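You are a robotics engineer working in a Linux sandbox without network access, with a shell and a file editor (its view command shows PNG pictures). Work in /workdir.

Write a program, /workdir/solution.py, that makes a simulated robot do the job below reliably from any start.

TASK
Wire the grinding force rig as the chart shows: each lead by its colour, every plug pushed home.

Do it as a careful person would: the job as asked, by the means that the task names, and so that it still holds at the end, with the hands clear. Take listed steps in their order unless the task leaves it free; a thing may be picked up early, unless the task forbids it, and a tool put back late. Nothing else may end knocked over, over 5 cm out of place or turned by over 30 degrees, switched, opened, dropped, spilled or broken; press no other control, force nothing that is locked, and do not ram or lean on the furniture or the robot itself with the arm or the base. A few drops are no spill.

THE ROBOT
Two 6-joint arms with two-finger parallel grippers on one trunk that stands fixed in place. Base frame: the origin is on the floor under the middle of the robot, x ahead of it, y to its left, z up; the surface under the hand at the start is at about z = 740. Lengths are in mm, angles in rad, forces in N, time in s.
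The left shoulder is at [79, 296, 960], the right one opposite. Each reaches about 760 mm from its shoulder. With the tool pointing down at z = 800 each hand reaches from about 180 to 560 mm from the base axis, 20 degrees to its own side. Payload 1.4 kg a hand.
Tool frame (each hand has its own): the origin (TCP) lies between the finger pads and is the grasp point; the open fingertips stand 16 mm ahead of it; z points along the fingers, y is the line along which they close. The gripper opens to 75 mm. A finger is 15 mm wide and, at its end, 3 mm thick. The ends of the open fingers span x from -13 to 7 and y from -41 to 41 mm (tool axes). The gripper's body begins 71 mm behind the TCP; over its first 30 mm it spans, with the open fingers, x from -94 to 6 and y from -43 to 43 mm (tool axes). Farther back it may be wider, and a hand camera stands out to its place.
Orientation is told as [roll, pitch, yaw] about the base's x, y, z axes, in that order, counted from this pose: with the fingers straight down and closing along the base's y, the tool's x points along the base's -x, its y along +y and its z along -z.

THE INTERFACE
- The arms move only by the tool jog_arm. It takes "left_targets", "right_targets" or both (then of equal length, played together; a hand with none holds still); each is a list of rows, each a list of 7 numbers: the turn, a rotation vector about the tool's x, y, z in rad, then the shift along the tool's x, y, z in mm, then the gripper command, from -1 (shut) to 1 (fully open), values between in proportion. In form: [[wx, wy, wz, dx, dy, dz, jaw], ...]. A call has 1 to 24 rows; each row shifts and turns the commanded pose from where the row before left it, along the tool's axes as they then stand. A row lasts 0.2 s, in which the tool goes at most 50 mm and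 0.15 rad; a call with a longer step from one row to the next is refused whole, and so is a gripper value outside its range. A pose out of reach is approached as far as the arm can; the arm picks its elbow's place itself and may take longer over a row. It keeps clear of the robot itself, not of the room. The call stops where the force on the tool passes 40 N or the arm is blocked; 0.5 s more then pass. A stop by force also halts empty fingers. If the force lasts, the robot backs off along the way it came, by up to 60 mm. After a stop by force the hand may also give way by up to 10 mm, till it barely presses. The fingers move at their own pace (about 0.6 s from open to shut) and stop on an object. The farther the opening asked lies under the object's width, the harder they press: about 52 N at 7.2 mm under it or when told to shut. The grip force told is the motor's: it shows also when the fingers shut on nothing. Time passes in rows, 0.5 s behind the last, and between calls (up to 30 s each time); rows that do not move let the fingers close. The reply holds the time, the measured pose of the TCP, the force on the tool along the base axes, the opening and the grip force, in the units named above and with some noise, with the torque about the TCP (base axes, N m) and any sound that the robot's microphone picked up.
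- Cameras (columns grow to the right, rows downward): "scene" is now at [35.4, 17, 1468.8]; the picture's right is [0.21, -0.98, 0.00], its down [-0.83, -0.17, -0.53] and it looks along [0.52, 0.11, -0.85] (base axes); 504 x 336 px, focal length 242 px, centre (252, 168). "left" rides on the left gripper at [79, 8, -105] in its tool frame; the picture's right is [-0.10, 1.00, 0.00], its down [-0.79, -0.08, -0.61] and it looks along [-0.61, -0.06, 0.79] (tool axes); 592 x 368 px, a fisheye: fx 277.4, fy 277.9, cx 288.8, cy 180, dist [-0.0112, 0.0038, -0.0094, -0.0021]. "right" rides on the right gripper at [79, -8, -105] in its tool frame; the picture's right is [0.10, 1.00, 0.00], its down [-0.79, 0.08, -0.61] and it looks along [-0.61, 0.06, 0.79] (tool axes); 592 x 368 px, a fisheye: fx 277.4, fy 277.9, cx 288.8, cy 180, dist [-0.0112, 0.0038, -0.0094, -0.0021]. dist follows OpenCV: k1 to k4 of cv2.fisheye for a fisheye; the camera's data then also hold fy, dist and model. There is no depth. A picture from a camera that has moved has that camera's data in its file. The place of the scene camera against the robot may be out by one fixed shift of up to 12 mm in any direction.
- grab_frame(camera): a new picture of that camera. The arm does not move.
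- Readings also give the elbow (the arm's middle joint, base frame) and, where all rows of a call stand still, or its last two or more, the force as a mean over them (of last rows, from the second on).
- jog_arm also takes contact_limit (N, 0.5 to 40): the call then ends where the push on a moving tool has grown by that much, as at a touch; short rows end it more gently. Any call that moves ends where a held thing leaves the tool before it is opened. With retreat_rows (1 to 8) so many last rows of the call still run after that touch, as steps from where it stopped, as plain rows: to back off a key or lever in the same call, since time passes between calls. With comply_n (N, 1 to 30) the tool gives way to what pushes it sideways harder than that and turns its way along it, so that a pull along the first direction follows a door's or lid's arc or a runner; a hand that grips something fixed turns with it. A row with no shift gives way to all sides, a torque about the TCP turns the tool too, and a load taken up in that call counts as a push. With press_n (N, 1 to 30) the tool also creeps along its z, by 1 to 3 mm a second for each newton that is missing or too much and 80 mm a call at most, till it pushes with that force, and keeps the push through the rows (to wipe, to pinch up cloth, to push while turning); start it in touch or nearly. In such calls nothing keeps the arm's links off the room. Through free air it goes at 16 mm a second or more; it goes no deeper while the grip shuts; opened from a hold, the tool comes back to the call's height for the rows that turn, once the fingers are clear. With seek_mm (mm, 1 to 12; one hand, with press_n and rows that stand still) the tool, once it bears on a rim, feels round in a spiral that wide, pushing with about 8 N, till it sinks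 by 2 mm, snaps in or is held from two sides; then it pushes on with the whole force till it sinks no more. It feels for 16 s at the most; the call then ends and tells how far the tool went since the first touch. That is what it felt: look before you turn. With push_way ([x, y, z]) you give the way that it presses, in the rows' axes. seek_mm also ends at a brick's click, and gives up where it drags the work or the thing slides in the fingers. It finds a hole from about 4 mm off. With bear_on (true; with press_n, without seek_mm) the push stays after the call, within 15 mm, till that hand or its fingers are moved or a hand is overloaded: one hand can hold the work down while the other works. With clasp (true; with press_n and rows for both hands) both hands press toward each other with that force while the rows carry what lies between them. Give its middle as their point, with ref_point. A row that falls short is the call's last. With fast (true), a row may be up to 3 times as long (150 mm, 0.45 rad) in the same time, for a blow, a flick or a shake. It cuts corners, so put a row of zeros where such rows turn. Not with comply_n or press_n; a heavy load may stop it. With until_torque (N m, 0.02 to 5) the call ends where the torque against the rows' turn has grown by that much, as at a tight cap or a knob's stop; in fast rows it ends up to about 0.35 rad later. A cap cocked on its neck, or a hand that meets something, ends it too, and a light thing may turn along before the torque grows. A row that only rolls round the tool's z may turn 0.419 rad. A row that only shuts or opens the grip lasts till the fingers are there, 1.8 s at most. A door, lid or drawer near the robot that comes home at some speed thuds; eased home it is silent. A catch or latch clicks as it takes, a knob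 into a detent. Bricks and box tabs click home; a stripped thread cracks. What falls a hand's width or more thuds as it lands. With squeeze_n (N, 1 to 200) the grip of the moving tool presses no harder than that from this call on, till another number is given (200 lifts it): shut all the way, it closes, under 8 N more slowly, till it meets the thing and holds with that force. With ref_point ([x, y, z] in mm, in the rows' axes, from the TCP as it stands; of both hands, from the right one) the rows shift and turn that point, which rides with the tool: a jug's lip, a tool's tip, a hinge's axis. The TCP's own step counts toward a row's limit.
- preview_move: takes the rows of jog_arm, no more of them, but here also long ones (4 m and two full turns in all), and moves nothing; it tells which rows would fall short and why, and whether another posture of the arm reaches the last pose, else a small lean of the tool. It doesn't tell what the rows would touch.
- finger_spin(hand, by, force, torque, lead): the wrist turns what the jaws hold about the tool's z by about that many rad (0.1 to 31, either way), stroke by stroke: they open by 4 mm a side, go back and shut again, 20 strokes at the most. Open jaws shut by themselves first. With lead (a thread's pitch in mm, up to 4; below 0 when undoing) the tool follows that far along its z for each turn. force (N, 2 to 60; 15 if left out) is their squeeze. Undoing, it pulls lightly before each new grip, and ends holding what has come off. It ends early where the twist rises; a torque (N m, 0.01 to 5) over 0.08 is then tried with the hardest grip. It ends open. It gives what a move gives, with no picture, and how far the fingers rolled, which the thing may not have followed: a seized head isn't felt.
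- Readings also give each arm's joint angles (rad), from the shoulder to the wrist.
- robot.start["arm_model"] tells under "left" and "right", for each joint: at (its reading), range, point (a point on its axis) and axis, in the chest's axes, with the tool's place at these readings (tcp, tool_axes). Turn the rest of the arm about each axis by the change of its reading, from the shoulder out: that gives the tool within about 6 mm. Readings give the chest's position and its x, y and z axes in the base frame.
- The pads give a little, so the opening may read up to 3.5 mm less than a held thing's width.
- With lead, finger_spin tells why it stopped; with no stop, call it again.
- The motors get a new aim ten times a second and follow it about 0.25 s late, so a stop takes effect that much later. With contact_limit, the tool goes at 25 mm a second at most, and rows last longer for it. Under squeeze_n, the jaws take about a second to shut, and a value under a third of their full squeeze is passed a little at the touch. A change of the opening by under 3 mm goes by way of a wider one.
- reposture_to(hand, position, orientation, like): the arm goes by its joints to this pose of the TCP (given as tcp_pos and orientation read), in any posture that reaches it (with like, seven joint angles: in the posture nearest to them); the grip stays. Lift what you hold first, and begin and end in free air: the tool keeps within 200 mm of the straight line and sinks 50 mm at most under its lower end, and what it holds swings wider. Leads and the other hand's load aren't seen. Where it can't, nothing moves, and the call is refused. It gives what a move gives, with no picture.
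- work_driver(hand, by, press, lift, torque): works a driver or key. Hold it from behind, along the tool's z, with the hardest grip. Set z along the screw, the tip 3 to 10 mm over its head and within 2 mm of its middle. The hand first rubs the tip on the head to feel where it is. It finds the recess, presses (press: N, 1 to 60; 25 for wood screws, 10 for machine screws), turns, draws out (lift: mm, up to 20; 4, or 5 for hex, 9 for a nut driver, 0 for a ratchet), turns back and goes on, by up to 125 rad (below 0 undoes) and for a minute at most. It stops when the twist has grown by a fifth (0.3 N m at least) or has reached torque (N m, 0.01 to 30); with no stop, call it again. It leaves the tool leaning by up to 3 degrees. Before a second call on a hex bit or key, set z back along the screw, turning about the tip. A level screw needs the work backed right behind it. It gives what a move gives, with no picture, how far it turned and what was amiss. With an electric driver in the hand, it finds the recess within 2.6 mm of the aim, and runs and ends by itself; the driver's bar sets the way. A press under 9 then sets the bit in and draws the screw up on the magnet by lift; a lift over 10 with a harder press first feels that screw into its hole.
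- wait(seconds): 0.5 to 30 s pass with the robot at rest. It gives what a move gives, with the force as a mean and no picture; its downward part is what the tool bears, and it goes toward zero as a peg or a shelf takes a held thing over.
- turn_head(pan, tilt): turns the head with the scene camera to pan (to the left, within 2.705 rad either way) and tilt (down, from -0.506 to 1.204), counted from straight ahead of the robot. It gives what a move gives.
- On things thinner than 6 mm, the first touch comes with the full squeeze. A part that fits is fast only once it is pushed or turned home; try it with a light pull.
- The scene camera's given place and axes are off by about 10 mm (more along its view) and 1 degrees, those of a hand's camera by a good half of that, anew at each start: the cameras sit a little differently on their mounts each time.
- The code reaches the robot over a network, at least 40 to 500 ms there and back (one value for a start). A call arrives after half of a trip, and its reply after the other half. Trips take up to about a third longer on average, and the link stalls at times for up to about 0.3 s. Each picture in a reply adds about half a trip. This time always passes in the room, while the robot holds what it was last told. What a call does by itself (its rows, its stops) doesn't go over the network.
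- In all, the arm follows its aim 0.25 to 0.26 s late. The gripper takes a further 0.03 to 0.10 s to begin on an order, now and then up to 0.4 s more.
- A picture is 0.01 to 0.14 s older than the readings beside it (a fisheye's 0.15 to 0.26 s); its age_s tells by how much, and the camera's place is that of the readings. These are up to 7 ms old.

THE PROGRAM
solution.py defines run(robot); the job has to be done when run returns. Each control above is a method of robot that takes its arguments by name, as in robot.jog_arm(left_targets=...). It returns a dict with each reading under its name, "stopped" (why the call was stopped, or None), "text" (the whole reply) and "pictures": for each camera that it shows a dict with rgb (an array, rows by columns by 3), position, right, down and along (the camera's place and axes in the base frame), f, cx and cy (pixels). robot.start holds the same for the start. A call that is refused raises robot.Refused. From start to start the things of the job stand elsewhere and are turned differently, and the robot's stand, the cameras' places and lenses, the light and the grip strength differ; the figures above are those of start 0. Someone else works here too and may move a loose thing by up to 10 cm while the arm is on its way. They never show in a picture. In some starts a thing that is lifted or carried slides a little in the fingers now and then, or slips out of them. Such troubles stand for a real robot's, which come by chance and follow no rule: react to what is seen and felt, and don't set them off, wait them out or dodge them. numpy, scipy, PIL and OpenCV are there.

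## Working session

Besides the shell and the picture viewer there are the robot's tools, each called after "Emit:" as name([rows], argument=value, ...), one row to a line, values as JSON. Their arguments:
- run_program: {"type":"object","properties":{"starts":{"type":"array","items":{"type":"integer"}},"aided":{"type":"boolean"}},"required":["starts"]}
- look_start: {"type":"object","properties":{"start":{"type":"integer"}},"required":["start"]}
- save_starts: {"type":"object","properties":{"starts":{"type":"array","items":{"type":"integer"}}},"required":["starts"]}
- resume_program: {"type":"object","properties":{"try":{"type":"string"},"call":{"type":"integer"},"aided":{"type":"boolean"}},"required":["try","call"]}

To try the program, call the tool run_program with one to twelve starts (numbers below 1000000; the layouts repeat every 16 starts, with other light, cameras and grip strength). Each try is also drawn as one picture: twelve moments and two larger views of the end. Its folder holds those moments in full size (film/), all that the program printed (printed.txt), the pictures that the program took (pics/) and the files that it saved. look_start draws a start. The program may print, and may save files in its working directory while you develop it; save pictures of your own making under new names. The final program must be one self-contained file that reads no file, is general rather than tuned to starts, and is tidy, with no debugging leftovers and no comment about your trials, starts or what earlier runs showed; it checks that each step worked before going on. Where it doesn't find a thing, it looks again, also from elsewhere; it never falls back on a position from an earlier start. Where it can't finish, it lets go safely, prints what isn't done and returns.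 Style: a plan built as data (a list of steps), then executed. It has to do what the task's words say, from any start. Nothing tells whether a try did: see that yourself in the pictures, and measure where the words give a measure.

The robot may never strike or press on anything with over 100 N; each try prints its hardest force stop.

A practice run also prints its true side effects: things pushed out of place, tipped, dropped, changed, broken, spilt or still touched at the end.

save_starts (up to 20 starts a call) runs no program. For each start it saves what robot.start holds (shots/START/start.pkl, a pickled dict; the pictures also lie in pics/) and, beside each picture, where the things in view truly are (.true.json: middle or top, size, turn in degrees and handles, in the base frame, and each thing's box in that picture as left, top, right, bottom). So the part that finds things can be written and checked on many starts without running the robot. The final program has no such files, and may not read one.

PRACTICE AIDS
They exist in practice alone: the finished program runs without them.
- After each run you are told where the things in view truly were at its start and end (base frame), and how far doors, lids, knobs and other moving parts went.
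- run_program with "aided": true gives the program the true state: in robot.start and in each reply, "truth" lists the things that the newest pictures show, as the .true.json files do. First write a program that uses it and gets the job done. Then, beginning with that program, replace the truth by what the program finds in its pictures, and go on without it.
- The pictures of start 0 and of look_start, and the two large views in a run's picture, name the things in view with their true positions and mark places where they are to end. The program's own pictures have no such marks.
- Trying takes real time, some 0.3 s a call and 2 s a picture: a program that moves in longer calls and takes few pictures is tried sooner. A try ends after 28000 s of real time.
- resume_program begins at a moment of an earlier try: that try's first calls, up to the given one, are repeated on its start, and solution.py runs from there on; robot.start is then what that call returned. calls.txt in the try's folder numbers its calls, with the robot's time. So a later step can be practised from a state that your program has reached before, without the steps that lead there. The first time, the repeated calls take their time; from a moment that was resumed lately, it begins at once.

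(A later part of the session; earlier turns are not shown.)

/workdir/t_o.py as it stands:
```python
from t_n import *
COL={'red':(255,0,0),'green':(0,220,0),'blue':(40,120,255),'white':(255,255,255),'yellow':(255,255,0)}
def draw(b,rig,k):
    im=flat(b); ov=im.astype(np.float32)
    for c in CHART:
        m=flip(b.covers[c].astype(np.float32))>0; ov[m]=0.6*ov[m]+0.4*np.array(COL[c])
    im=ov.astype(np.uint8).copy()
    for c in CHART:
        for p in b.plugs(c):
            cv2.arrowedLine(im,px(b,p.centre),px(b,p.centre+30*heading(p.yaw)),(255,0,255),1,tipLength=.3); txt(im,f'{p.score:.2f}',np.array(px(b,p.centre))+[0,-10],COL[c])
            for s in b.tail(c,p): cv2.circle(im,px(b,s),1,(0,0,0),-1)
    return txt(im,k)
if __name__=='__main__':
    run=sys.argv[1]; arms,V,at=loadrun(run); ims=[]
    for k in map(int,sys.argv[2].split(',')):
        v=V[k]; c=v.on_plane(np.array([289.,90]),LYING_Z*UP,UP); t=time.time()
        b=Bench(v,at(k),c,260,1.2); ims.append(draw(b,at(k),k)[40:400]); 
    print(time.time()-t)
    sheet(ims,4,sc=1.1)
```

```bash
cd /workdir && cat src/p2_view.py src/p3_rings.py src/p4_rig.py
```

```text
# ---------------------------------------------------------------- cameras

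def camera_axes(picture):
    return Rotation.from_matrix(np.array([picture[k] for k in ("right", "down", "along")]).T).as_matrix()


def white_balanced(rgb):
    """The picture without its colour cast, taking the bench and the wall for grey."""
    pixels = rgb[::3, ::3].reshape(-1, 3)
    pixels = pixels[(pixels.min(1) > 35) & (pixels.max(1) < 235) & (pixels.max(1) < 1.5 * pixels.min(1))]
    if not len(pixels):
        return rgb
    return rgb / np.median(pixels / pixels.mean(1, keepdims=True), 0)


class View:
    """A picture with its lens and, for a hand camera, the joints that it was taken at."""

    def __init__(self, picture, arm=None, q=None, slack=None):
        self.rgb = white_balanced(np.asarray(picture["rgb"], np.float32))
        self.focal = np.array([picture["f"], picture.get("fy", picture["f"])])
        self.centre = np.array([picture["cx"], picture["cy"]])
        self.dist = picture.get("dist")
        self.arm, self.q, self.slack = arm, q, slack
        self.place, self.axes = np.array(picture["position"], float), camera_axes(picture)
        self.opening = arm.width if arm else None
        self.update()

    def update(self):
        if self.arm:
            self.place, self.axes = self.arm.camera_pose(self.q, self.slack, self.arm.errors)

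    def stretch(self, angle):
        return 1 + sum(k * angle ** (2 * n + 2) for n, k in enumerate(self.dist))

    def lens(self, points):
        """Pixels of points given in the camera's own axes."""
        if self.dist is None:
            return points[..., :2] / points[..., 2:] * self.focal + self.centre
        side = np.linalg.norm(points[..., :2], axis=-1, keepdims=True) + 1e-9
        angle = np.minimum(np.arctan2(side, points[..., 2:]), 1.4)
        return points[..., :2] / side * angle * self.stretch(angle) * self.focal + self.centre

    def pixels(self, points):
        return self.lens((points - self.place) @ self.axes)

    def rays(self, pixels):
        """Unit directions of pixels in the base frame."""
        xy = (pixels - self.centre) / self.focal
        if self.dist is None:
            return unit(np.concatenate([xy, np.ones_like(xy[..., :1])], -1)) @ self.axes.T
        angle = bent = np.linalg.norm(xy, axis=-1, keepdims=True)
        for _ in range(8):
            angle = bent / self.stretch(angle)
        return np.concatenate([unit(xy) * np.sin(angle), np.cos(angle)], -1) @ self.axes.T

    def on_plane(self, pixels, point, normal):
        rays = self.rays(pixels)
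        return self.place + rays * ((point - self.place) @ normal / (rays @ normal))[..., None]

    def shows(self, points, margin=4):
        pixels = self.pixels(points)
        inside = ((pixels > margin) & (pixels < np.array(self.rgb.shape[1::-1]) - 1 - margin)).all(-1)
        return inside & (unit(points - self.place) @ self.axes[:, 2] > 0.55)

    def sample(self, points, image=None):
        """The picture's (or a same-sized image's) values at a two-dimensional array of points."""
        pixels = self.pixels(points).astype(np.float32)
        return cv2.remap(self.rgb if image is None else image, pixels[..., 0], pixels[..., 1], cv2.INTER_LINEAR)

    def fingers(self):
        """Mask of the pixels that the hand's own fingers cover."""
        mask = np.zeros(self.rgb.shape[:2], np.float32)
        place, axes = self.arm.camera_mount(self.arm.errors)
        for side, sections in product((-1, 1), (FINGER[:2], FINGER[1:])):
            points = np.array([[x, side * (self.opening / 2 + y), z] for z, front, thick in sections
                               for x in (5.5, front) for y in (0, thick)])
            fill_hull(mask, self.lens((points - place) @ axes))
        return mask


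def fill_hull(mask, pixels):
    cv2.fillConvexPoly(mask, cv2.convexHull(np.round(pixels).astype(np.int32)), 1.0)


def plane_grid(origin, across, down, columns, rows):
    return origin + columns[None, :, None] * across + rows[:, None, None] * down


def outline(pixels, corner, shape, fine=4):
    """Soft mask of the pixels' convex hull, in a window of this shape that begins at corner."""
    mask = np.zeros((shape[0] * fine, shape[1] * fine), np.uint8)
    hull = cv2.convexHull(np.round(((pixels - corner + 0.5) * fine - 0.5) * 16).astype(np.int32))
    cv2.fillConvexPoly(mask, hull, 255, cv2.LINE_8, 4)
    return cv2.resize(mask, shape[::-1], interpolation=cv2.INTER_AREA).astype(np.float32) / 255


def peak(scores):
    """Column and row of the highest score, to a fraction of a step."""
    row, column = np.clip(np.unravel_index(scores.argmax(), scores.shape), 1, np.array(scores.shape) - 2)

    def vertex(a, b, c):
        return np.clip((a - c) / (2 * (a - 2 * b + c) - 1e-9), -1, 1)

    return np.array([column + vertex(*scores[row, column - 1:column + 2]),
                     row + vertex(*scores[row - 1:row + 2, column])])


# ---------------------------------------------------------------- finding sockets

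Ring = namedtuple("Ring", "pixel device")
CIRCLE = np.linspace(0, 2 * np.pi, 12, endpoint=False)


def ring_colours(view, centres, yaw, scale=1.0):
    """Colours of the hole, the brass and the panel round each centre, on an upright panel facing yaw."""
    spokes = np.cos(CIRCLE)[:, None] * rightward(yaw) + np.sin(CIRCLE)[:, None] * UP
    radii = np.array([0.7, 1.8, 5.5, 6.5, 7.5, 10.8, 12.0]) * scale
    colours = view.sample(centres[:, None] + (radii[:, None, None] * spokes).reshape(-1, 3))
    colours = colours.reshape(len(centres), len(radii), len(CIRCLE), 3) + 4
    return colours[:, :2].mean((1, 2)), colours[:, 2:5].mean(1), colours[:, 5:].mean(1)


def brassiness(colour):
    red, green, blue = np.moveaxis(colour, -1, 0)
    return np.minimum(red, 2.6 * green - 0.8 * red) - blue


def ring_score(hole, brass, panel):
    """High for a dark hole in a whole, even ring of brass that stands out from its panel."""
    level = brass[..., 0].mean(1)
    whole = np.sort(brassiness(brass), 1)[:, :4].mean(1) / level
    dark = (np.sort(brass[..., 0], 1)[:, :4].mean(1) - hole[:, 0]) / level
    distinct = np.median(brassiness(brass) - brassiness(panel), 1) / level
    return np.minimum(np.minimum(whole, 1.3 * dark), 1.3 * distinct)


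def device_of(view, point, yaw):
    """Which device a ring belongs to, by the colour of the panel beside it."""
    beside = plane_grid(point, rightward(yaw), -UP, np.array([-22, -19, -16, 16, 19, 22]), np.arange(-4, 13, 4))
    red, _, blue = np.median(view.sample(beside), (0, 1)) + 4
    brass = ring_colours(view, point[None], yaw)[1][..., 0].mean()
    if red > 2.0 * blue:
        return "heat probe"
    if blue > 1.35 * red:
        return "amplifier"
    return "force plate" if blue > 0.72 * brass else "logger"


def ring_middle(view, point, yaw, radius=9.5):
    """Pixel of the exact middle of the ring seen about at a point: where it is most symmetric."""
    steps = np.arange(-14, 14.01, 0.5)
    patch = view.sample(plane_grid(point, rightward(yaw), -UP, steps, steps))
    patch = cv2.GaussianBlur(np.dstack([patch[..., 0], 1.5 * brassiness(patch)]), (0, 0), 1.0)
    y, x = np.mgrid[-19:20, -19:20]
    inside = np.hypot(x, y) <= 2 * radius

    def lopsided(shift):
        part = [cv2.getRectSubPix(patch[..., c], (39, 39), (28 + shift[0], 28 + shift[1])) for c in (0, 1)]
        part = np.dstack(part)
        return ((part - part[::-1, ::-1])[inside] ** 2).mean()

    shift = minimize(lopsided, [0, 0], method="Nelder-Mead", bounds=[(-5, 5)] * 2,
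                     options={"initial_simplex": [[0, 0], [1, 0], [0, 1]], "xatol": 0.03, "fatol": 1e9}).x / 2
    return view.pixels(point + shift[0] * rightward(yaw) - shift[1] * UP)


def ring_near(view, point, yaw, reach):
    """Pixel of the free ring that lies within reach of a point of its panel, or None."""
    steps = np.arange(-reach, reach + 0.1)
    centres = plane_grid(point, rightward(yaw), -UP, steps, steps).reshape(-1, 3)
    scores = ring_score(*ring_colours(view, centres, yaw))
    view.ring_score = scores.max() #D
    return ring_middle(view, centres[scores.argmax()], yaw, 6.0) if scores.max() > 0.15 else None


def find_rings(view):
    """Every free socket that a hand camera's picture shows."""
    red = np.log(view.rgb[..., 0] + 12)
    spots = []
    for size in (1.3, 2.2, 3.6):
        dip = cv2.GaussianBlur(red, (0, 0), 2 * size) - cv2.GaussianBlur(red, (0, 0), size)
        spots.append(np.argwhere((dip > 0.025) & (dip == cv2.dilate(dip, np.ones((5, 5)))))[:, ::-1])
    spots = np.vstack(spots).astype(float)
    spots = spots[view.rays(spots)[:, 2] < -0.1]
    centres = view.on_plane(spots, SOCKET_Z * UP, UP)
    centres = centres[np.linalg.norm(centres - view.place, axis=1) < 480]
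    if not len(centres):
        return []
    yaws = (-0.4, 0.0, 0.4)
    scores = np.array([np.max([ring_score(*ring_colours(view, centres, yaw, scale)) for scale in (0.86, 1, 1.16)], 0)
                       for yaw in yaws])
    rings, taken = [], []
    for k in np.argsort(-scores.max(0)):
        if scores[:, k].max() < 0.17:
            break
        if all(np.linalg.norm(centres[k] - other) > 22 for other in taken):
            yaw = yaws[scores[:, k].argmax()]
            taken.append(centres[k])
            rings.append(Ring(ring_middle(view, centres[k], yaw), device_of(view, centres[k], yaw)))
    return rings


def find_fingertips(views):
    """Each open finger's tip: its place in the tool frame and its pixel, the same in all these views."""
    light = np.quantile([np.log(view.rgb.max(2) + 10) for view in views], 0.7, axis=0).astype(np.float32)
    place, axes = views[0].arm.mount
    tips, slack = [], 30
    for side in (-1, 1):
        wedge = np.array([[x, side * (37.5 + y), z] for z, front, thick in FINGER[:2]
                          for x in (5.5, front) for y in (0, thick)])
        pixels = views[0].lens((wedge - place) @ axes)
        left, top = np.round(pixels[0]).astype(int) - [15, 8]
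        shape = cv2.GaussianBlur(outline(pixels, [left, top], (27, 31)), (0, 0), 0.9)
        window = light[top - slack:top + 27 + slack, left - slack:left + 31 + slack]
        scores = cv2.matchTemplate(window, -shape, cv2.TM_CCOEFF_NORMED)
        if scores.max() > 0.8:
            tips.append((wedge[0], pixels[0] + peak(scores) - slack))
    return tips


# ---------------------------------------------------------------- the rig

Sighting = namedtuple("Sighting", "view device offsets pixels")


def on_front(pose, offsets):
    """Points at socket height on the front of a device whose front's middle is at pose = (x, y, yaw)."""
    return np.array([pose[0], pose[1], SOCKET_Z]) + np.multiply.outer(offsets, rightward(pose[2]))


def off_sight(seen, pose, higher=0.0):
    """How far the sockets of a device in this pose lie off the lines along which they were seen."""
    return np.cross(on_front(pose, seen.offsets) + higher * UP - seen.view.place, seen.view.rays(seen.pixels))


def box_corners(pose, left, right, near, far, low, high):
    return np.array([[pose[0], pose[1], TABLE] + u * rightward(pose[2]) + v * heading(pose[2]) + w * UP
                     for u in (left, right) for v in (near, far) for w in (low, high)])


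def hand_points(opening):
    """Points on the edges of the fingers, the gripper's body, the wrist and the camera, in the tool frame."""
    half = opening / 2
    sections = [(z, front, 5.5, half + thick) for z, front, thick in FINGER]
    sections += [(-60, -80, 5.5, max(half + 32, 46)), (-71, -94, 6, 46), (-101, -94, 6, 46), (-170, -80, -10, 35)]
    table = np.array(sections)[::-1]
    points = []
    for z in np.r_[np.linspace(16, -101, 17), -135, -170]:
        front, rear, side = (np.interp(z, table[:, 0], table[:, k]) for k in (1, 2, 3))
        points += [[x, y, z] for x in np.linspace(front, rear, 5) for y in (-side, 0, side)]
    points += [[x, y, z] for x in (64, 96) for y in (-24, 0, 24) for z in (-125, -90)]
    return np.array(points)


class Rig:
    """Where the devices stand and what is plugged in; their sockets also calibrate the arms."""

    def __init__(self):
        self.poses = {}
        self.plugged = {}

    def socket(self, socket):
        device, label = socket
        return on_front(self.poses[device], RIG[device].sockets[label]), self.poses[device][2]

    def sightings(self, view):
        """The rings of this view, sorted to their sockets."""
        rings, found = find_rings(view), []
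        for device, box in RIG.items():
            free = np.array([u for label, u in box.sockets.items() if (device, label) not in self.plugged], float)
            pixels = np.array([ring.pixel for ring in rings if ring.device == device])
            if not len(free) or not len(pixels):
                continue
            spots = view.on_plane(pixels, SOCKET_Z * UP, UP)
            order = np.argsort(-spots[:, 1])
            gaps = np.linalg.norm(np.diff(spots[order], axis=0), axis=1)
            if len(pixels) == len(free) and (abs(gaps / np.diff(free) - 1) < 0.25).all():
                found.append(Sighting(view, device, free, pixels[order]))
            elif device in self.poses:
                expected = on_front(self.poses[device], free)
                spots = view.on_plane(pixels, expected[0], heading(self.poses[device][2]))
                misses = np.linalg.norm(expected[:, None] - spots, axis=2)
                near = misses.min(1) < 12
                if near.any():
                    found.append(Sighting(view, device, free[near], pixels[misses.argmin(1)[near]]))
        return found

    def place_roughly(self, seen):
        spots = seen.view.on_plane(seen.pixels, SOCKET_Z * UP, UP)
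        yaw = self.poses[seen.device][2] if seen.device in self.poses else 0.0
        if len(spots) > 1:
            yaw = np.arctan2(*(spots[-1] - spots[0])[:2] * [1, -1])
        middle = spots.mean(0) - seen.offsets.mean() * rightward(yaw)
        self.poses[seen.device] = np.array([middle[0], middle[1], yaw])

    def calibrate(self, arm, sightings, tips, devices):
        """Fit the arm's errors and the devices' poses to all sightings; return each one's misfit in pixels."""
        joints, slack = np.array([[seen.view.q, seen.view.slack] for seen in sightings]).transpose(1, 0, 2)
        which = np.concatenate([[k] * len(seen.offsets) for k, seen in enumerate(sightings)])
        pixels = np.vstack([seen.pixels for seen in sightings])
        lens, count = sightings[0].view.lens, len(ERROR_USUAL)
        start = np.array([self.poses[device] for device in devices])

        def unpack(x):
            poses = start + x[count:].reshape(-1, 3) * [50, 50, 0.5]
            return ERROR_USUAL + x[:count] * ERROR_SPREAD, dict(zip(devices, poses))

        def misfit(errors, poses):
            places, axes = arm.camera_pose(joints, slack, errors)
            points = np.vstack([on_front(poses[seen.device], seen.offsets) for seen in sightings])
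            return lens(np.einsum("ni,nij->nj", points - places[which], axes[which])) - pixels

        def residuals(x, outlier):
            errors, poses = unpack(x)
            rings = misfit(errors, poses).ravel()
            place, axes = arm.camera_mount(errors)
            fingers = [lens((point - place) @ axes) - pixel for point, pixel in tips]
            return np.r_[rings / 0.3 / (1 + (rings / outlier) ** 2) ** 0.33, np.ravel(fingers) / 0.3, x]

        x = np.r_[(arm.errors - ERROR_USUAL) / ERROR_SPREAD, np.zeros(start.size)]
        for outlier in (5.0, 0.8):
            x = least_squares(residuals, x, args=(outlier,), max_nfev=25, ftol=1e-4).x
        arm.errors, poses = unpack(x)
        self.poses.update(poses)
        for seen in sightings:
            seen.view.update()
        off = np.linalg.norm(misfit(arm.errors, poses), axis=1)
        return np.array([np.median(off[which == k]) for k in range(len(sightings))])

    def face(self, sightings):
        """Turn a device about its one free socket till its front looks the same in all these sightings of it."""
        device, offset = sightings[0].device, sightings[0].offsets[0]
        box, ring = RIG[device], on_front(self.poses[device], offset)
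        across, up = np.arange(4 - box.width / 2, box.width / 2 - 4) - offset, np.arange(-36, 26)
        images = [(np.log(seen.view.rgb.mean(-1) + 15), cv2.dilate(seen.view.fingers(), np.ones((9, 9))))
                  for seen in sightings]

        def likeness(yaw):
            fronts = []
            for (view, _, _, pixels), (grey, fingers) in zip(sightings, images):
                points = plane_grid(view.on_plane(pixels[0], ring, heading(yaw)), rightward(yaw), UP, across, up)
                front = view.sample(points, grey)
                detail = np.clip(cv2.GaussianBlur(front, (0, 0), 1) - cv2.GaussianBlur(front, (0, 0), 3), -0.15, 0.15)
                fronts.append(unit((detail * (view.shows(points) & (view.sample(points, fingers) < 0.5))).ravel()))
            return sum(a @ b for a, b in combinations(fronts, 2))

        yaw = max(np.linspace(-0.9, 0.9, 73), key=likeness)
        self.poses[device] = np.r_[(ring - offset * rightward(yaw))[:2], yaw]

    def misplaced(self, seen):
        """How far these rings are from where their device is thought to stand."""
        return np.linalg.norm(off_sight(seen, self.poses[seen.device]), axis=1).max()

    def follow(self, sightings, spread=(2.0, 2.0, 0.02)):
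        """Bring a device's pose up to date from new sightings of it."""
        before = self.poses[sightings[0].device]

        def residuals(x):
            off = np.vstack([off_sight(seen, x[:3], x[3]) for seen in sightings])
            return np.r_[off.ravel() / 0.3, (x[:3] - before) / spread, x[3] / 0.9]

        self.poses[sightings[0].device] = least_squares(residuals, np.r_[before, 0]).x[:3]

    def solids(self):
        """Everything to keep clear of, as (pose, left, right, near, far, low, high)."""
        solids = [(pose, -RIG[name].width / 2, RIG[name].width / 2, 0, RIG[name].depth, 0, RIG[name].height)
                  for name, pose in self.poses.items()]
        if "heat probe" in self.poses:
            solids.append((self.poses["heat probe"], -45, 45, 30, 60, 70, 127))
        for device, label in self.plugged:
            offset = RIG[device].sockets[label]
            solids.append((self.poses[device], offset - 7, offset + 7, -45, 0, 32, 47))
        return solids

    def distance(self, points):
        """How far each point is from the nearest solid or the space under it; below zero inside."""
        nearest = np.full(points.shape[:-1], 1000.0)
        for pose, left, right, near, far, _, high in self.solids():
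            local = points - [pose[0], pose[1], TABLE]
            u, v = local @ rightward(pose[2]), local @ heading(pose[2])
            out = np.stack([np.maximum(left - u, u - right), np.maximum(near - v, v - far), local[..., 2] - high], -1)
            nearest = np.minimum(nearest, np.linalg.norm(np.maximum(out, 0), axis=-1) + np.minimum(out.max(-1), 0))
        return nearest

    def hidden(self, view):
        """Mask of the pixels that the solids cover."""
        mask = np.zeros(view.rgb.shape[:2], np.float32)
        shares = np.linspace(0, 1, 5)[:, None, None, None]
        for solid in self.solids():
            corners = box_corners(*solid)
            points = (corners * shares + corners[:, None] * (1 - shares)).reshape(-1, 3)
            points = points[unit(points - view.place) @ view.axes[:, 2] > 0.2]
            if len(points) > 2:
                fill_hull(mask, view.pixels(points))
        return mask
```

Emit:
look_start(start=4)

```text
time: 0.0
left_tcp_pos: [306.9, 250.1, 1017.5]
left_orientation: [0.004, -0.007, 0.002]
left_force: [0.6, 0.6, 0.8]
left_wrist_torque: [-0.01, -0.04, 0.0]
left_width: 74.9
left_grip_force: 0.1
left_joint angles: [0.171, 0.091, 0.0, 1.58, 1.464, 1.574, 0.173]
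left_elbow: [103.1, 292.0, 1223.1]
right_tcp_pos: [266.7, -61.9, 993.5]
right_orientation: [-0.004, -0.005, 0.004]
right_force: [0.0, -0.4, 0.2]
right_wrist_torque: [0.01, -0.02, -0.02]
right_width: 74.9
right_grip_force: 0.0
right_joint angles: [0.763, 0.284, 0.0, 1.445, 1.412, 1.578, 0.759]
right_elbow: [128.0, -234.9, 1213.0]
chest position: [-0.1, 0.1, 960.0]
chest axes: [[1.0, 0.0, 0.0], [0.0, 1.0, 0.0], [0.0, 0.0, 1.0]]
head pan, tilt: [0.323, 1.045]
pictures: runs/036_start4/pics/000_scene.png, runs/036_start4/pics/000_right.png, runs/036_start4/pics/000_left.png
```

```bash
cd /workdir && ls shots/4 shots/4/pics; cat shots/4/pics/*scene*.true.json | head -c 3000; ls runs | grep -E 'start(4|20|36)$'; cat dev.py show2.py t_n.py t_o2.py
```

```text
shots/4:
pics
start.pkl

shots/4/pics:
000_left.json
000_left.png
000_left.true.json
000_right.json
000_right.png
000_right.true.json
000_scene.json
000_scene.png
000_scene.true.json
{"time_s": 0.0, "things": [{"name": "red lead", "centre": [523.0, 335.0, 742.0], "corners": [[560.0, 514.0, 746.0], [486.0, 157.0, 746.0], [486.0, 157.0, 746.0], [560.0, 514.0, 746.0]], "top_z": 746.0, "box": [213, 134, 256, 159]}, {"name": "red plug", "centre": [565.0, 536.0, 746.0], "size": [14.0, 14.0, 50.0], "yaw": -11.0, "tilt": 90, "foot_top_z": [737.0, 756.0]}, {"name": "red plug", "centre": [481.0, 135.0, 746.0], "size": [14.0, 14.0, 50.0], "yaw": -12.0, "tilt": 90, "foot_top_z": [737.0, 756.0], "box": [256, 158, 267, 164]}, {"name": "green lead", "centre": [419.0, 265.0, 742.0], "corners": [[420.0, 447.0, 746.0], [418.0, 83.0, 746.0], [418.0, 83.0, 746.0], [420.0, 447.0, 746.0]], "top_z": 746.0, "box": [187, 152, 269, 178]}, {"name": "green plug", "centre": [420.0, 469.0, 746.0], "size": [14.0, 14.0, 50.0], "yaw": 0.0, "tilt": 90,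 "foot_top_z": [737.0, 756.0]}, {"name": "green plug", "centre": [418.0, 60.0, 746.0], "size": [14.0, 14.0, 50.0], "yaw": 0.0, "tilt": 90, "foot_top_z": [737.0, 756.0], "box": [269, 176, 281, 182]}, {"name": "blue lead", "centre": [354.0, 337.0, 742.0], "corners": [[388.0, 516.0, 746.0], [319.0, 158.0, 746.0], [319.0, 158.0, 746.0], [388.0, 516.0, 746.0]], "top_z": 746.0, "box": [169, 154, 242, 194]}, {"name": "blue plug", "centre": [392.0, 538.0, 746.0], "size": [14.0, 14.0, 50.0], "yaw": -11.0, "tilt": 90, "foot_top_z": [737.0, 756.0]}, {"name": "blue plug", "centre": [315.0, 136.0, 746.0], "size": [14.0, 14.0, 50.0], "yaw": -11.0, "tilt": 90, "foot_top_z": [737.0, 756.0], "box": [242, 193, 254, 200]}, {"name": "white lead", "centre": [350.0, -122.0, 742.0], "corners": [[344.0, -1.0, 746.0], [344.0, -1.0, 746.0], [357.0, -244.0, 746.0], [357.0, -244.0, 746.0]], "top_z": 746.0, "box": [286, 201, 353, 219]}, {"name": "white plug", "centre": [343.0, 22.0, 746.0], "size": [14.0, 14.0, 50.0], "yaw": 3.0, "tilt": 90, "foot_top_z": [737.0, 756.0], "box": [273, 196, 286, 202]}, {"name": "white plug", "centre": [358.0, -267.0, 746.0], "size": [14.0, 14.0, 50.0], "yaw": 3.0, "tilt": 90, "foot_top_z": [737.0, 756.0], "box": [353, 218, 367, 224]}, {"name": "yellow lead", "centre": [385.0, -54.0, 742.0], "corners": [[376.0, 67.0, 746.0], [376.0, 67.0, 746.0], [393.0, -176.0, 746.0], [393.0, -176.0, 746.0]], "top_z": 746.0, "box": [271, 188, 328, 204]}, {"name": "yellow plug", "centre": [375.0, 90.0, 746.0], "size": [14.0, 14.0, 50.0], "yaw": 4.0, "tilt": 90, "foot_top_z": [737.0, 756.0], "box": [258, 184, 271, 189]}, {"name": "yellow plug", "centre": [394.0, -199.0, 746.0], "size": [14.0, 14.0, 50.0], "yaw": 4.0, "tilt": 90, "foot_top_z": [737.0, 756.0]}, {"name": "logger", "centre":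 [576.0, -83.0, 782.0], "size": [150.0, 120.0, 85.0], "yaw": -87.0, "tilt": 0, "foot_top_z": [740.0, 825.0], "box": [301, 131, 328, 149]}]}016_start4
018_start4
021_start4
027_start4
032_start36
036_start4
import sys,glob,json,pickle,os,re,time
sys.path.insert(0,'/workdir')
os.environ['OMP_NUM_THREADS']='1';os.environ['OPENBLAS_NUM_THREADS']='1'
import numpy as np,cv2
np.set_printoptions(precision=2,suppress=True,linewidth=200)
for _f in sorted(glob.glob('/workdir/src/p*.py')): exec(compile(open(_f).read(),_f,'exec'))
def loadpic(f):
    p=json.load(open(f[:-4]+'.json')); p['rgb']=cv2.imread(f)[:,:,::-1].copy()
    for k in('position','right','down','along'): p[k]=np.array(p[k])
    return p
class Fake: pass
def load(run):
    """arms and all views of a run"""
    d=f'/workdir/runs/{run}'
    log,st=pickle.load(open(d+'/log.pkl','rb'))
    st=dict(st); st['pictures']={c:loadpic(f'{d}/pics/000_{c}.png') for c in('left','right','scene')}
    rb=Fake(); rb.start=st; arms={s:Arm(rb,s) for s in('left','right')}
    fs=[f for f in sorted(glob.glob(d+'/pics/*.png'),key=lambda f:int(os.path.basename(f).split('_')[0])) if not os.path.basename(f).startswith('000_')]
    views=[]
    for f,l in zip(fs,log):
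        p=loadpic(f); c=l[0]
        if c=='scene': v=View(p)
        else:
            a=arms[c]; rot=camera_axes(p)@a.mount[1].T
            a.pass_through(a.chain.inverse(p['position']-rot@a.mount[0],rot,a.chain.home)[0]); v=View(p,a,a.q,a.slack)
        v.tag=l[2]; v.truth=l[1]; v.file=f; v.cam=c; views.append(v)
    return arms,views
def sheet(ims,cols,name='a',sc=1):
    H=max(i.shape[0] for i in ims);W=max(i.shape[1] for i in ims);o=[]
    for i in ims:
        i=np.clip(i,0,255).astype(np.uint8)
        if i.ndim==2: i=np.dstack([i]*3)
        t=np.zeros((H,W,3),np.uint8); t[:i.shape[0],:i.shape[1]]=i; o.append(t)
    while len(o)%cols: o.append(o[0]*0)
    m=np.vstack([np.hstack(o[i:i+cols]) for i in range(0,len(o),cols)])
    if sc!=1: m=cv2.resize(m,None,fx=sc,fy=sc,interpolation=cv2.INTER_AREA if sc<1 else cv2.INTER_CUBIC)
    cv2.imwrite(f'/workdir/v/{name}.png',m[:,:,::-1])
def up(v): return np.ascontiguousarray((v.rgb[::-1,::-1] if v.arm else v.rgb).clip(0,255)).astype(np.uint8)
def txt(im,s,xy=(2,12),c=(255,255,0),sz=.4): cv2.putText(im,str(s),(int(xy[0]),int(xy[1])),0,sz,c,1,cv2.LINE_AA); return im

def recal(run):
    """arms calibrated offline from the survey views of a run"""
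    arms,V=load(run); ex=[e for e in pickle.load(open(f'/workdir/runs/{run}/extra.pkl','rb')) if e[0] in arms]; rig=Rig(); rig.poses={k:v.copy() for k,v in ex[-1][2].items()}
    for side,_,P in ex:
        a=arms[side]; vs=[v for v in V if v.cam==side and 'look_from' in v.tag]
        for _ in range(2):
            S=[x for v in vs for x in rig.sightings(v) if x.device in rig.poses]
            m=rig.calibrate(a,S,find_fingertips(vs),sorted({x.device for x in S}))
    for v in V: v.update()
    return arms,V,rig
def truth(s):
    T={}
    for f in glob.glob(f'/workdir/shots/{s%16}/pics/*.true.json'):
        for t in json.load(open(f))['things']: T[(t['name'],tuple(t['centre']))]=t
    return list(T.values())
from dev import *
run=sys.argv[1]; ks=[int(x) for x in sys.argv[2].split(',')]; cols=int(sys.argv[3]) if len(sys.argv)>3 else 3
d=f'runs/{run}'; log,st=pickle.load(open(d+'/log.pkl','rb'))
fs=[f for f in sorted(glob.glob(d+'/pics/*.png'),key=lambda f:int(os.path.basename(f).split('_')[0])) if not os.path.basename(f).startswith('000_')]
ims=[]
for k in ks:
    im=cv2.imread(fs[k])[:,:,::-1]
    if 'scene' not in fs[k]: im=im[::-1,::-1]
    ims.append(txt(np.ascontiguousarray(im),f'{k} {log[k][2]}',sz=.55,xy=(2,16)))
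sheet(ims,cols,sc=float(sys.argv[4]) if len(sys.argv)>4 else min(1,2.7/cols))
from dev import *
def loadrun(run):
    arms,V=load(run); ex=pickle.load(open(f'/workdir/runs/{run}/extra.pkl','rb')); rig=Rig()
    for e in ex:
        if e[0] in arms: arms[e[0]].errors=e[1]; rig.poses=e[2]
    for v in V:
        if v.arm: v.opening=75. if 'look' in v.tag else 26.
        v.update()
    homes=[e for e in ex if e[0]=='home']
    def at(k):
        rig.plugged={e[2]:e[3] for e in homes if e[1]<=k}; return rig
    return arms,V,at
def flat(b): return np.ascontiguousarray((b.rgb*(0.35+0.65*b.seen[...,None])).clip(0,255).astype(np.uint8).transpose(1,0,2)[::-1,::-1])
def flip(m): return np.ascontiguousarray((m*255).clip(0,255).astype(np.uint8).T[::-1,::-1])
def px(b,p):
    c=b.cells(p); n=b.seen.shape[0]; return (int(round(n-1-c[1])),int(round(n-1-c[0])))
if __name__=='__main__':
    arms,V,at=loadrun('027_start0'); ims=[]
    for k,c,col in((124,(457,45),'white'),(125,(457,45),'white'),(133,(417,51),'white'),(134,(417,51),'white'),(47,(420,-221),'yellow'),(39,(438,-207),'yellow')):
        b=Bench(V[k],at(k),np.array([*c,746.]),100,0.7); ims+=[txt(flat(b),k),flip(b.maps[col])]
    sheet(ims,4,sc=1.3)
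from t_o import *
ims=[]
for a in sys.argv[2:]:
    s,ks=a.split(':'); arms,V,at=loadrun(f'{sys.argv[1]}_start{s}')
    for k in map(int,ks.split(',')):
        v=V[k]; c=v.on_plane(np.array([289.,90]),LYING_Z*UP,UP)
        b=Bench(v,at(k),c,260,1.2); ims.append(draw(b,at(k),f'{s}:{k}')[20:380])
sheet(ims,4,sc=1.1)
```

```bash
cd /workdir && python3 show2.py 032_start36 2,3,4,5,6,7,8,9,10 3; grep -v lag runs/032_start36/trace.txt | grep -n -E '^red|SHIFT red|connect red|^\{' | cut -c1-330 | head -70
```

```text
2:{'red': [([479.0, 135.0], -101, 0.74), ([558.0, 533.0], 79, 0.68)], 'green': [([417.0, 56.0], -89, 0.69), ([415.0, 467.0], 90, 0.69)], 'blue': [([313.0, 132.0], -100, 0.77), ([388.0, 536.0], 80, 0.75)], 'white': [([341.0, 18.0], 94, 0.82)], 'yellow': [([374.0, 83.0], 93, 0.72), ([393.0, -204.0], -87, 0.71)]}
4:{'red': [([479.0, 135.0], -101, 0.74), ([558.0, 533.0], 79, 0.68)], 'green': [([419.0, 62.0], -90, 0.7), ([415.0, 467.0], 90, 0.69)], 'blue': [([388.0, 536.0], 80, 0.75), ([316.0, 142.0], -101, 0.71)], 'white': [([344.0, 23.0], 91, 0.84), ([358.0, -259.0], -86, 0.78)], 'yellow': [([374.0, 83.0], 93, 0.72), ([393.0, -198.0], -8
5:red ('force plate', 'X') [560.17 532.33 746.  ] 79 0.77062297 call 53 pic 24
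7:red ('amplifier', 'B') [478.93 133.98 746.  ] -101 0.764111 call 55 pic 25
19:connect red: socket B of the amplifier is not where it was
22:red ('force plate', 'X') [558.45 532.4  746.  ] 77 0.78089017 call 94 pic 34
24:red ('amplifier', 'B') [476.29 141.88 746.  ] -57 0.78568786 call 96 pic 35
36:connect red: socket B of the amplifier is not where it was
39:red ('force plate', 'X') [576.93 511.48 746.  ] 63 0.7917897 call 137 pic 45
41:red ('amplifier', 'B') [476.22 147.04 746.  ] -11 0.8011269 call 139 pic 46
43:   SHIFT red (np.float64(51.6943680267544), Pinch(cost=np.float64(31.5), spot=array([576.93, 511.48, 746.  ]), yaw=np.float64(1.0961446440514528), reach=0.0, grasp=Grasp(yaw=np.float64(1.0961446440514528), pitch=0.0, roll=-0.45, opening=26)), array([501.93, 541.48, 746.  ]), Grasp(yaw=np.float64(1.0961446440514528), pitch=0.0
47:red ('force plate', 'X') [514.04 509.44 746.  ] 91 0.7323767 call 162 pic 49
49:red ('amplifier', 'B') [476.24 147.19 746.  ] -10 0.80769086 call 164 pic 50
60:connect red: socket B of the amplifier is not where it was
63:red ('amplifier', 'B') [475.88 151.26 746.  ] -7 0.8002194 call 200 pic 59
74:connect red: socket B of the amplifier is not where it was
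77:red ('amplifier', 'B') [477.72 151.26 746.  ] -6 0.7989505 call 236 pic 68
88:connect red: socket B of the amplifier is not where it was
91:red ('amplifier', 'B') [479.01 152.52 746.  ] -3 0.7955957 call 272 pic 77
93:red ('force plate', 'X') [509.57 509.84 746.  ] 91 0.76262087 call 274 pic 78
95:   SHIFT red (np.float64(23.38525491562421), Pinch(cost=np.float64(10.5), spot=array([509.57, 509.84, 746.  ]), yaw=np.float64(1.5862399659624096), reach=0.0, grasp=Grasp(yaw=np.float64(1.5862399659624096), pitch=0.0, roll=-0.15, opening=26)), array([494.57, 539.84, 746.  ]), Grasp(yaw=np.float64(1.1862399659624097), pitch=0.
99:red ('force plate', 'X') [499.77 501.27 746.  ] 97 0.7575972 call 296 pic 81
101:red ('amplifier', 'B') [478.77 152.   746.  ] -3 0.7941122 call 298 pic 82
112:connect red: socket B of the amplifier is not where it was
115:red ('amplifier', 'B') [484.5 152.8 746. ] -1 0.7911397 call 334 pic 91
126:connect red: socket B of the amplifier is not where it was
129:red ('amplifier', 'B') [486.31 155.38 746.  ] 4 0.792497 call 370 pic 100
140:connect red: socket B of the amplifier is not where it was
296:red ('amplifier', 'B') [491.66 152.41 746.  ] 5 0.79548264 call 715 pic 164
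298:red ('force plate', 'X') [497.43 502.84 746.  ] 98 0.7722967 call 717 pic 165
300:   SHIFT red (np.float64(146.1197303171847), Pinch(cost=np.float64(113.5), spot=array([491.66, 152.41, 746.  ]), yaw=np.float64(0.09348335208670466), reach=0.0, grasp=Grasp(yaw=np.float64(0.09348335208670466), pitch=0.65, roll=-0.15, opening=26)), array([386.66,  77.41, 746.  ]), Grasp(yaw=np.float64(0.09348335208670466), pi
305:red ('force plate', 'X') [518.74 497.23 746.  ] 122 0.74413556 call 739 pic 168
307:   SHIFT red (np.float64(54.586914527692265), Pinch(cost=np.float64(30.0), spot=array([518.74, 497.23, 746.  ]), yaw=np.float64(2.124695463924886), reach=0.0, grasp=Grasp(yaw=np.float64(2.124695463924886), pitch=0.0, roll=0, opening=26)), array([458.74, 512.23, 746.  ]), Grasp(yaw=np.float64(1.3246954639248862), pitch=0.0, r
312:red ('amplifier', 'B') [403.64 206.44 746.  ] 104 0.7767878 call 768 pic 176
314:red ('force plate', 'X') [474.98 475.89 746.  ] 126 0.7501799 call 770 pic 177
316:   SHIFT red (np.float64(539.5928058687754), Pinch(cost=np.float64(503.0), spot=array([403.64, 206.44, 746.  ]), yaw=np.float64(1.8220916292937597), reach=0.0, grasp=Grasp(yaw=np.float64(-1.3195010242960343), pitch=0.0, roll=0, opening=22)), array([343.64, 296.44, 746.  ]), Grasp(yaw=np.float64(-2.119501024296034), pitch=0.0
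319:red ('amplifier', 'B') [343.97 290.31 746.  ] 78 0.75383466 call 789 pic 180
341:red ('force plate', 'X') [480.87 481.97 746.  ] 135 0.7489108 call 833 pic 188
343:   SHIFT red (np.float64(42.20279367309532), Pinch(cost=np.float64(7.0), spot=array([480.87, 481.97, 746.  ]), yaw=np.float64(2.3529085532986835), reach=0.0, grasp=Grasp(yaw=np.float64(-0.7886841002911105), pitch=0.35, roll=0, opening=26)), array([405.87, 421.97, 746.  ]), Grasp(yaw=np.float64(-1.5886841002911103), pitch=0.3
346:red ('force plate', 'X') [446.27 418.77 746.  ] 152 0.7390720844268799 call 852 pic 191
348:   SHIFT red (np.float64(31.90990257669732), Pinch(cost=np.float64(7.0), spot=array([446.27, 418.77, 746.  ]), yaw=np.float64(2.6492067969197173), reach=0.0, grasp=Grasp(yaw=np.float64(-0.49238585667007584), pitch=0.35, roll=0, opening=26)), array([401.27, 463.77, 746.  ]), Grasp(yaw=np.float64(-1.2923858566700757), pitch=0.
351:red ('force plate', 'X') [439.78 451.63 746.  ] 173 0.69287086 call 871 pic 194
353:   SHIFT red (np.float64(28.0), Pinch(cost=np.float64(7.0), spot=array([439.78, 451.63, 746.  ]), yaw=np.float64(3.0130975541610523), reach=0.0, grasp=Grasp(yaw=np.float64(-0.12849509942873993), pitch=0.35, roll=0, opening=26)), array([409.78, 451.63, 746.  ]), Grasp(yaw=np.float64(-1.32849509942874), pitch=0.35, roll=0, ope
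356:red ('force plate', 'X') [428.58 448.49 746.  ] 148 0.79917705 call 890 pic 197
358:   SHIFT red (np.float64(51.20896245181571), Pinch(cost=np.float64(37.0), spot=array([428.58, 448.49, 746.  ]), yaw=np.float64(2.584625760059467), reach=0.0, grasp=Grasp(yaw=np.float64(-0.5569668935303262), pitch=0.35, roll=0, opening=26)), array([413.58, 448.49, 746.  ]), Grasp(yaw=np.float64(-1.356966893530326), pitch=0.35
361:red ('force plate', 'X') [426.13 439.87 746.  ] 157 0.7997528 call 909 pic 200
363:   SHIFT red (np.float64(61.10660171779821), Pinch(cost=np.float64(37.0), spot=array([426.13, 439.87, 746.  ]), yaw=np.float64(2.7337518882785643), reach=0.0, grasp=Grasp(yaw=np.float64(-0.4078407653112279), pitch=0.35, roll=0, opening=26)), array([396.13, 409.87, 746.  ]), Grasp(yaw=np.float64(-1.6078407653112279), pitch=0.
366:red ('force plate', 'X') [428.36 418.56 746.  ] 143 0.738004 call 928 pic 203
368:   SHIFT red (np.float64(23.5), Pinch(cost=np.float64(7.0), spot=array([428.36, 418.56, 746.  ]), yaw=np.float64(2.497587842778243), reach=0.0, grasp=Grasp(yaw=np.float64(-0.6440048108115501), pitch=0.35, roll=0, opening=26)), array([398.36, 418.56, 746.  ]), Grasp(yaw=np.float64(-1.44400481081155), pitch=0.35, roll=0, openi
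371:connect red: no end of the red lead can be taken
372:red ('force plate', 'X') [430.6  415.36 746.  ] 138 0.7325194 call 947 pic 206
374:   SHIFT red (np.float64(54.158875414967326), Pinch(cost=np.float64(37.0), spot=array([430.6 , 415.36, 746.  ]), yaw=np.float64(2.4127170198455197), reach=0.0, grasp=Grasp(yaw=np.float64(-0.7288756337442734), pitch=0.35, roll=0, opening=26)), array([400.6 , 415.36, 746.  ]), Grasp(yaw=np.float64(-1.5288756337442733), pitch=0
377:red ('force plate', 'X') [430.64 406.64 746.  ] 145 0.7432159 call 966 pic 209
379:   SHIFT red (np.float64(76.77735835332258), Pinch(cost=np.float64(25.25), spot=array([473.25, 397.52, 746.  ]), yaw=np.float64(-2.6506837181104226), reach=49.0, grasp=Grasp(yaw=np.float64(0.49090893547937053), pitch=0.65, roll=0, opening=28)), array([433.66, 342.73, 746.  ]), Grasp(yaw=np.float64(-1.5090910645206295), pitch
384:red ('force plate', 'X') [449.16 420.3  746.  ] 95 0.75569504 call 993 pic 216
```

View /workdir/v/a.png

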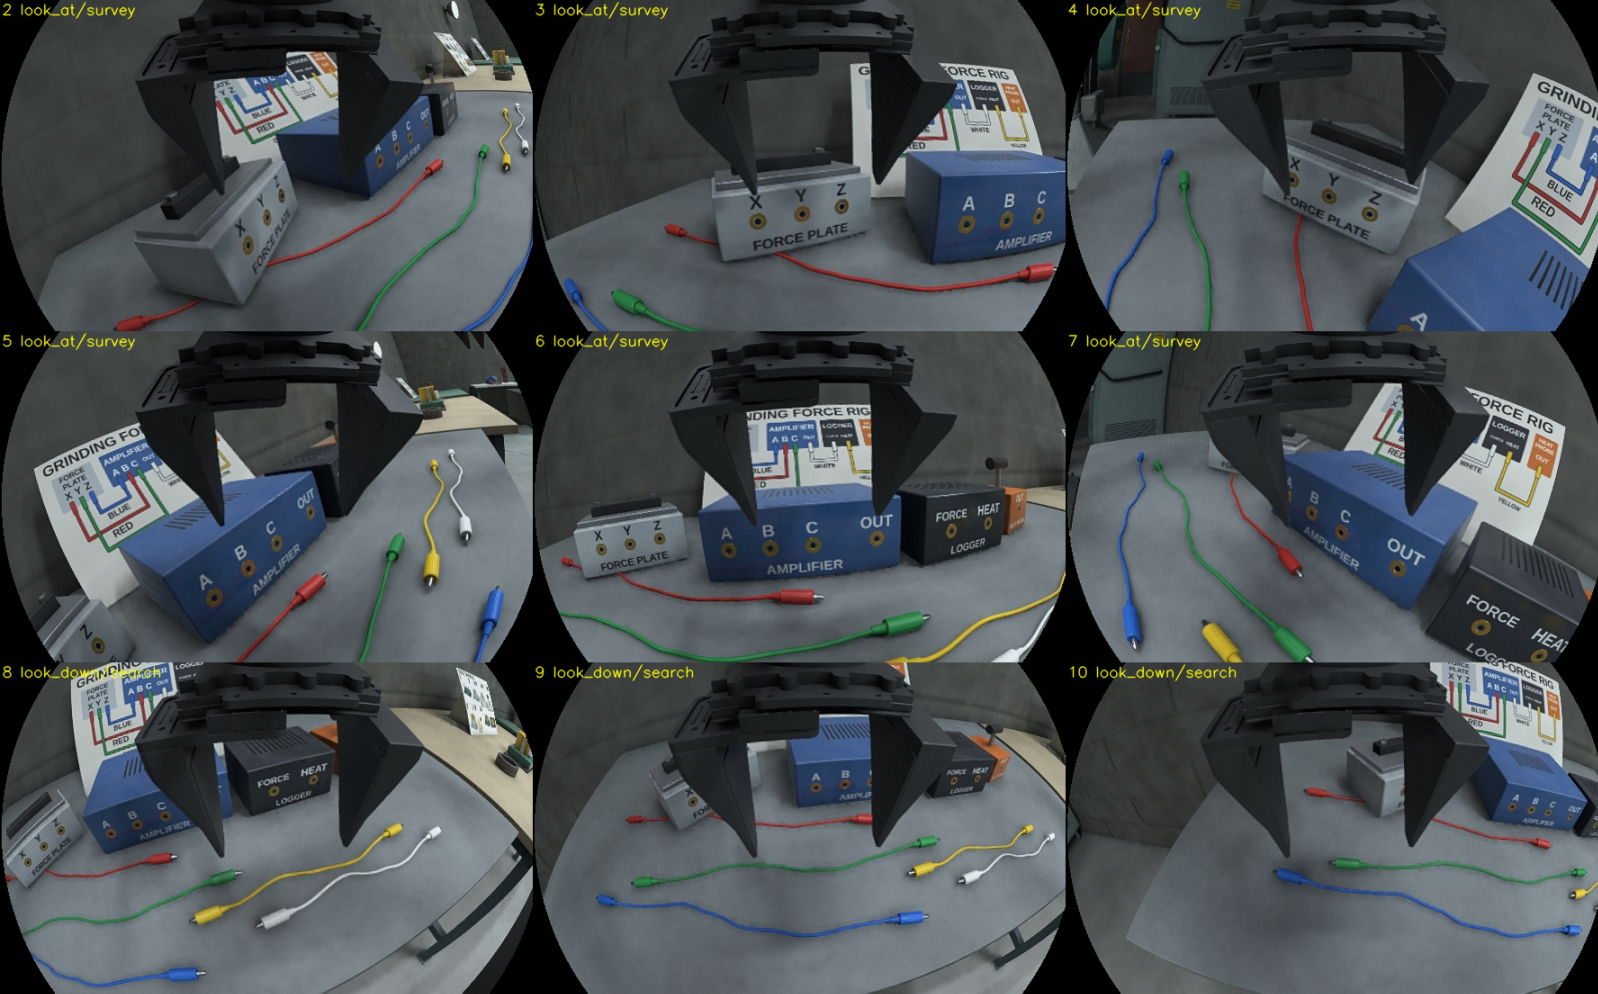

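```bash
cd /workdir && cat t_o.py | head -40; python3 t_o2.py 032 36:24,34,45,49,78,81,165,168,177,188,191,216; grep -E 'moved|relocate' runs/032_start36/trace.txt | paste - - | cut -c1-100
```

```text
from t_n import *
COL={'red':(255,0,0),'green':(0,220,0),'blue':(40,120,255),'white':(255,255,255),'yellow':(255,255,0)}
def draw(b,rig,k):
    im=flat(b); ov=im.astype(np.float32)
    for c in CHART:
        m=flip(b.covers[c].astype(np.float32))>0; ov[m]=0.6*ov[m]+0.4*np.array(COL[c])
    im=ov.astype(np.uint8).copy()
    for c in CHART:
        for p in b.plugs(c):
            cv2.arrowedLine(im,px(b,p.centre),px(b,p.centre+30*heading(p.yaw)),(255,0,255),1,tipLength=.3); txt(im,f'{p.score:.2f}',np.array(px(b,p.centre))+[0,-10],COL[c])
            for s in b.tail(c,p): cv2.circle(im,px(b,s),1,(0,0,0),-1)
    return txt(im,k)
if __name__=='__main__':
    run=sys.argv[1]; arms,V,at=loadrun(run); ims=[]
    for k in map(int,sys.argv[2].split(',')):
        v=V[k]; c=v.on_plane(np.array([289.,90]),LYING_Z*UP,UP); t=time.time()
        b=Bench(v,at(k),c,260,1.2); ims.append(draw(b,at(k),k)[40:400]); 
    print(time.time()-t)
    sheet(ims,4,sc=1.1)
   relocate amplifier	   moved [ 0.13 -0.24  0.  ]
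   relocate amplifier	   moved [ 5.2   4.91 -0.01]
   relocate amplifier	   moved [ 2.83  5.13 -0.01]
   relocate amplifier	   moved [ 5.15  4.8  -0.01]
   relocate amplifier	   moved [ 3.75  4.95 -0.01]
   relocate amplifier	   moved [ 2.69  4.91 -0.01]
   relocate amplifier	   moved [ 5.69  5.29 -0.01]
   relocate amplifier	   moved [ 3.41  4.94 -0.01]
   relocate force plate	   moved [ -0.13 -14.88   0.17]
   relocate force plate	   moved [ 1.65 -6.37  0.05]
```

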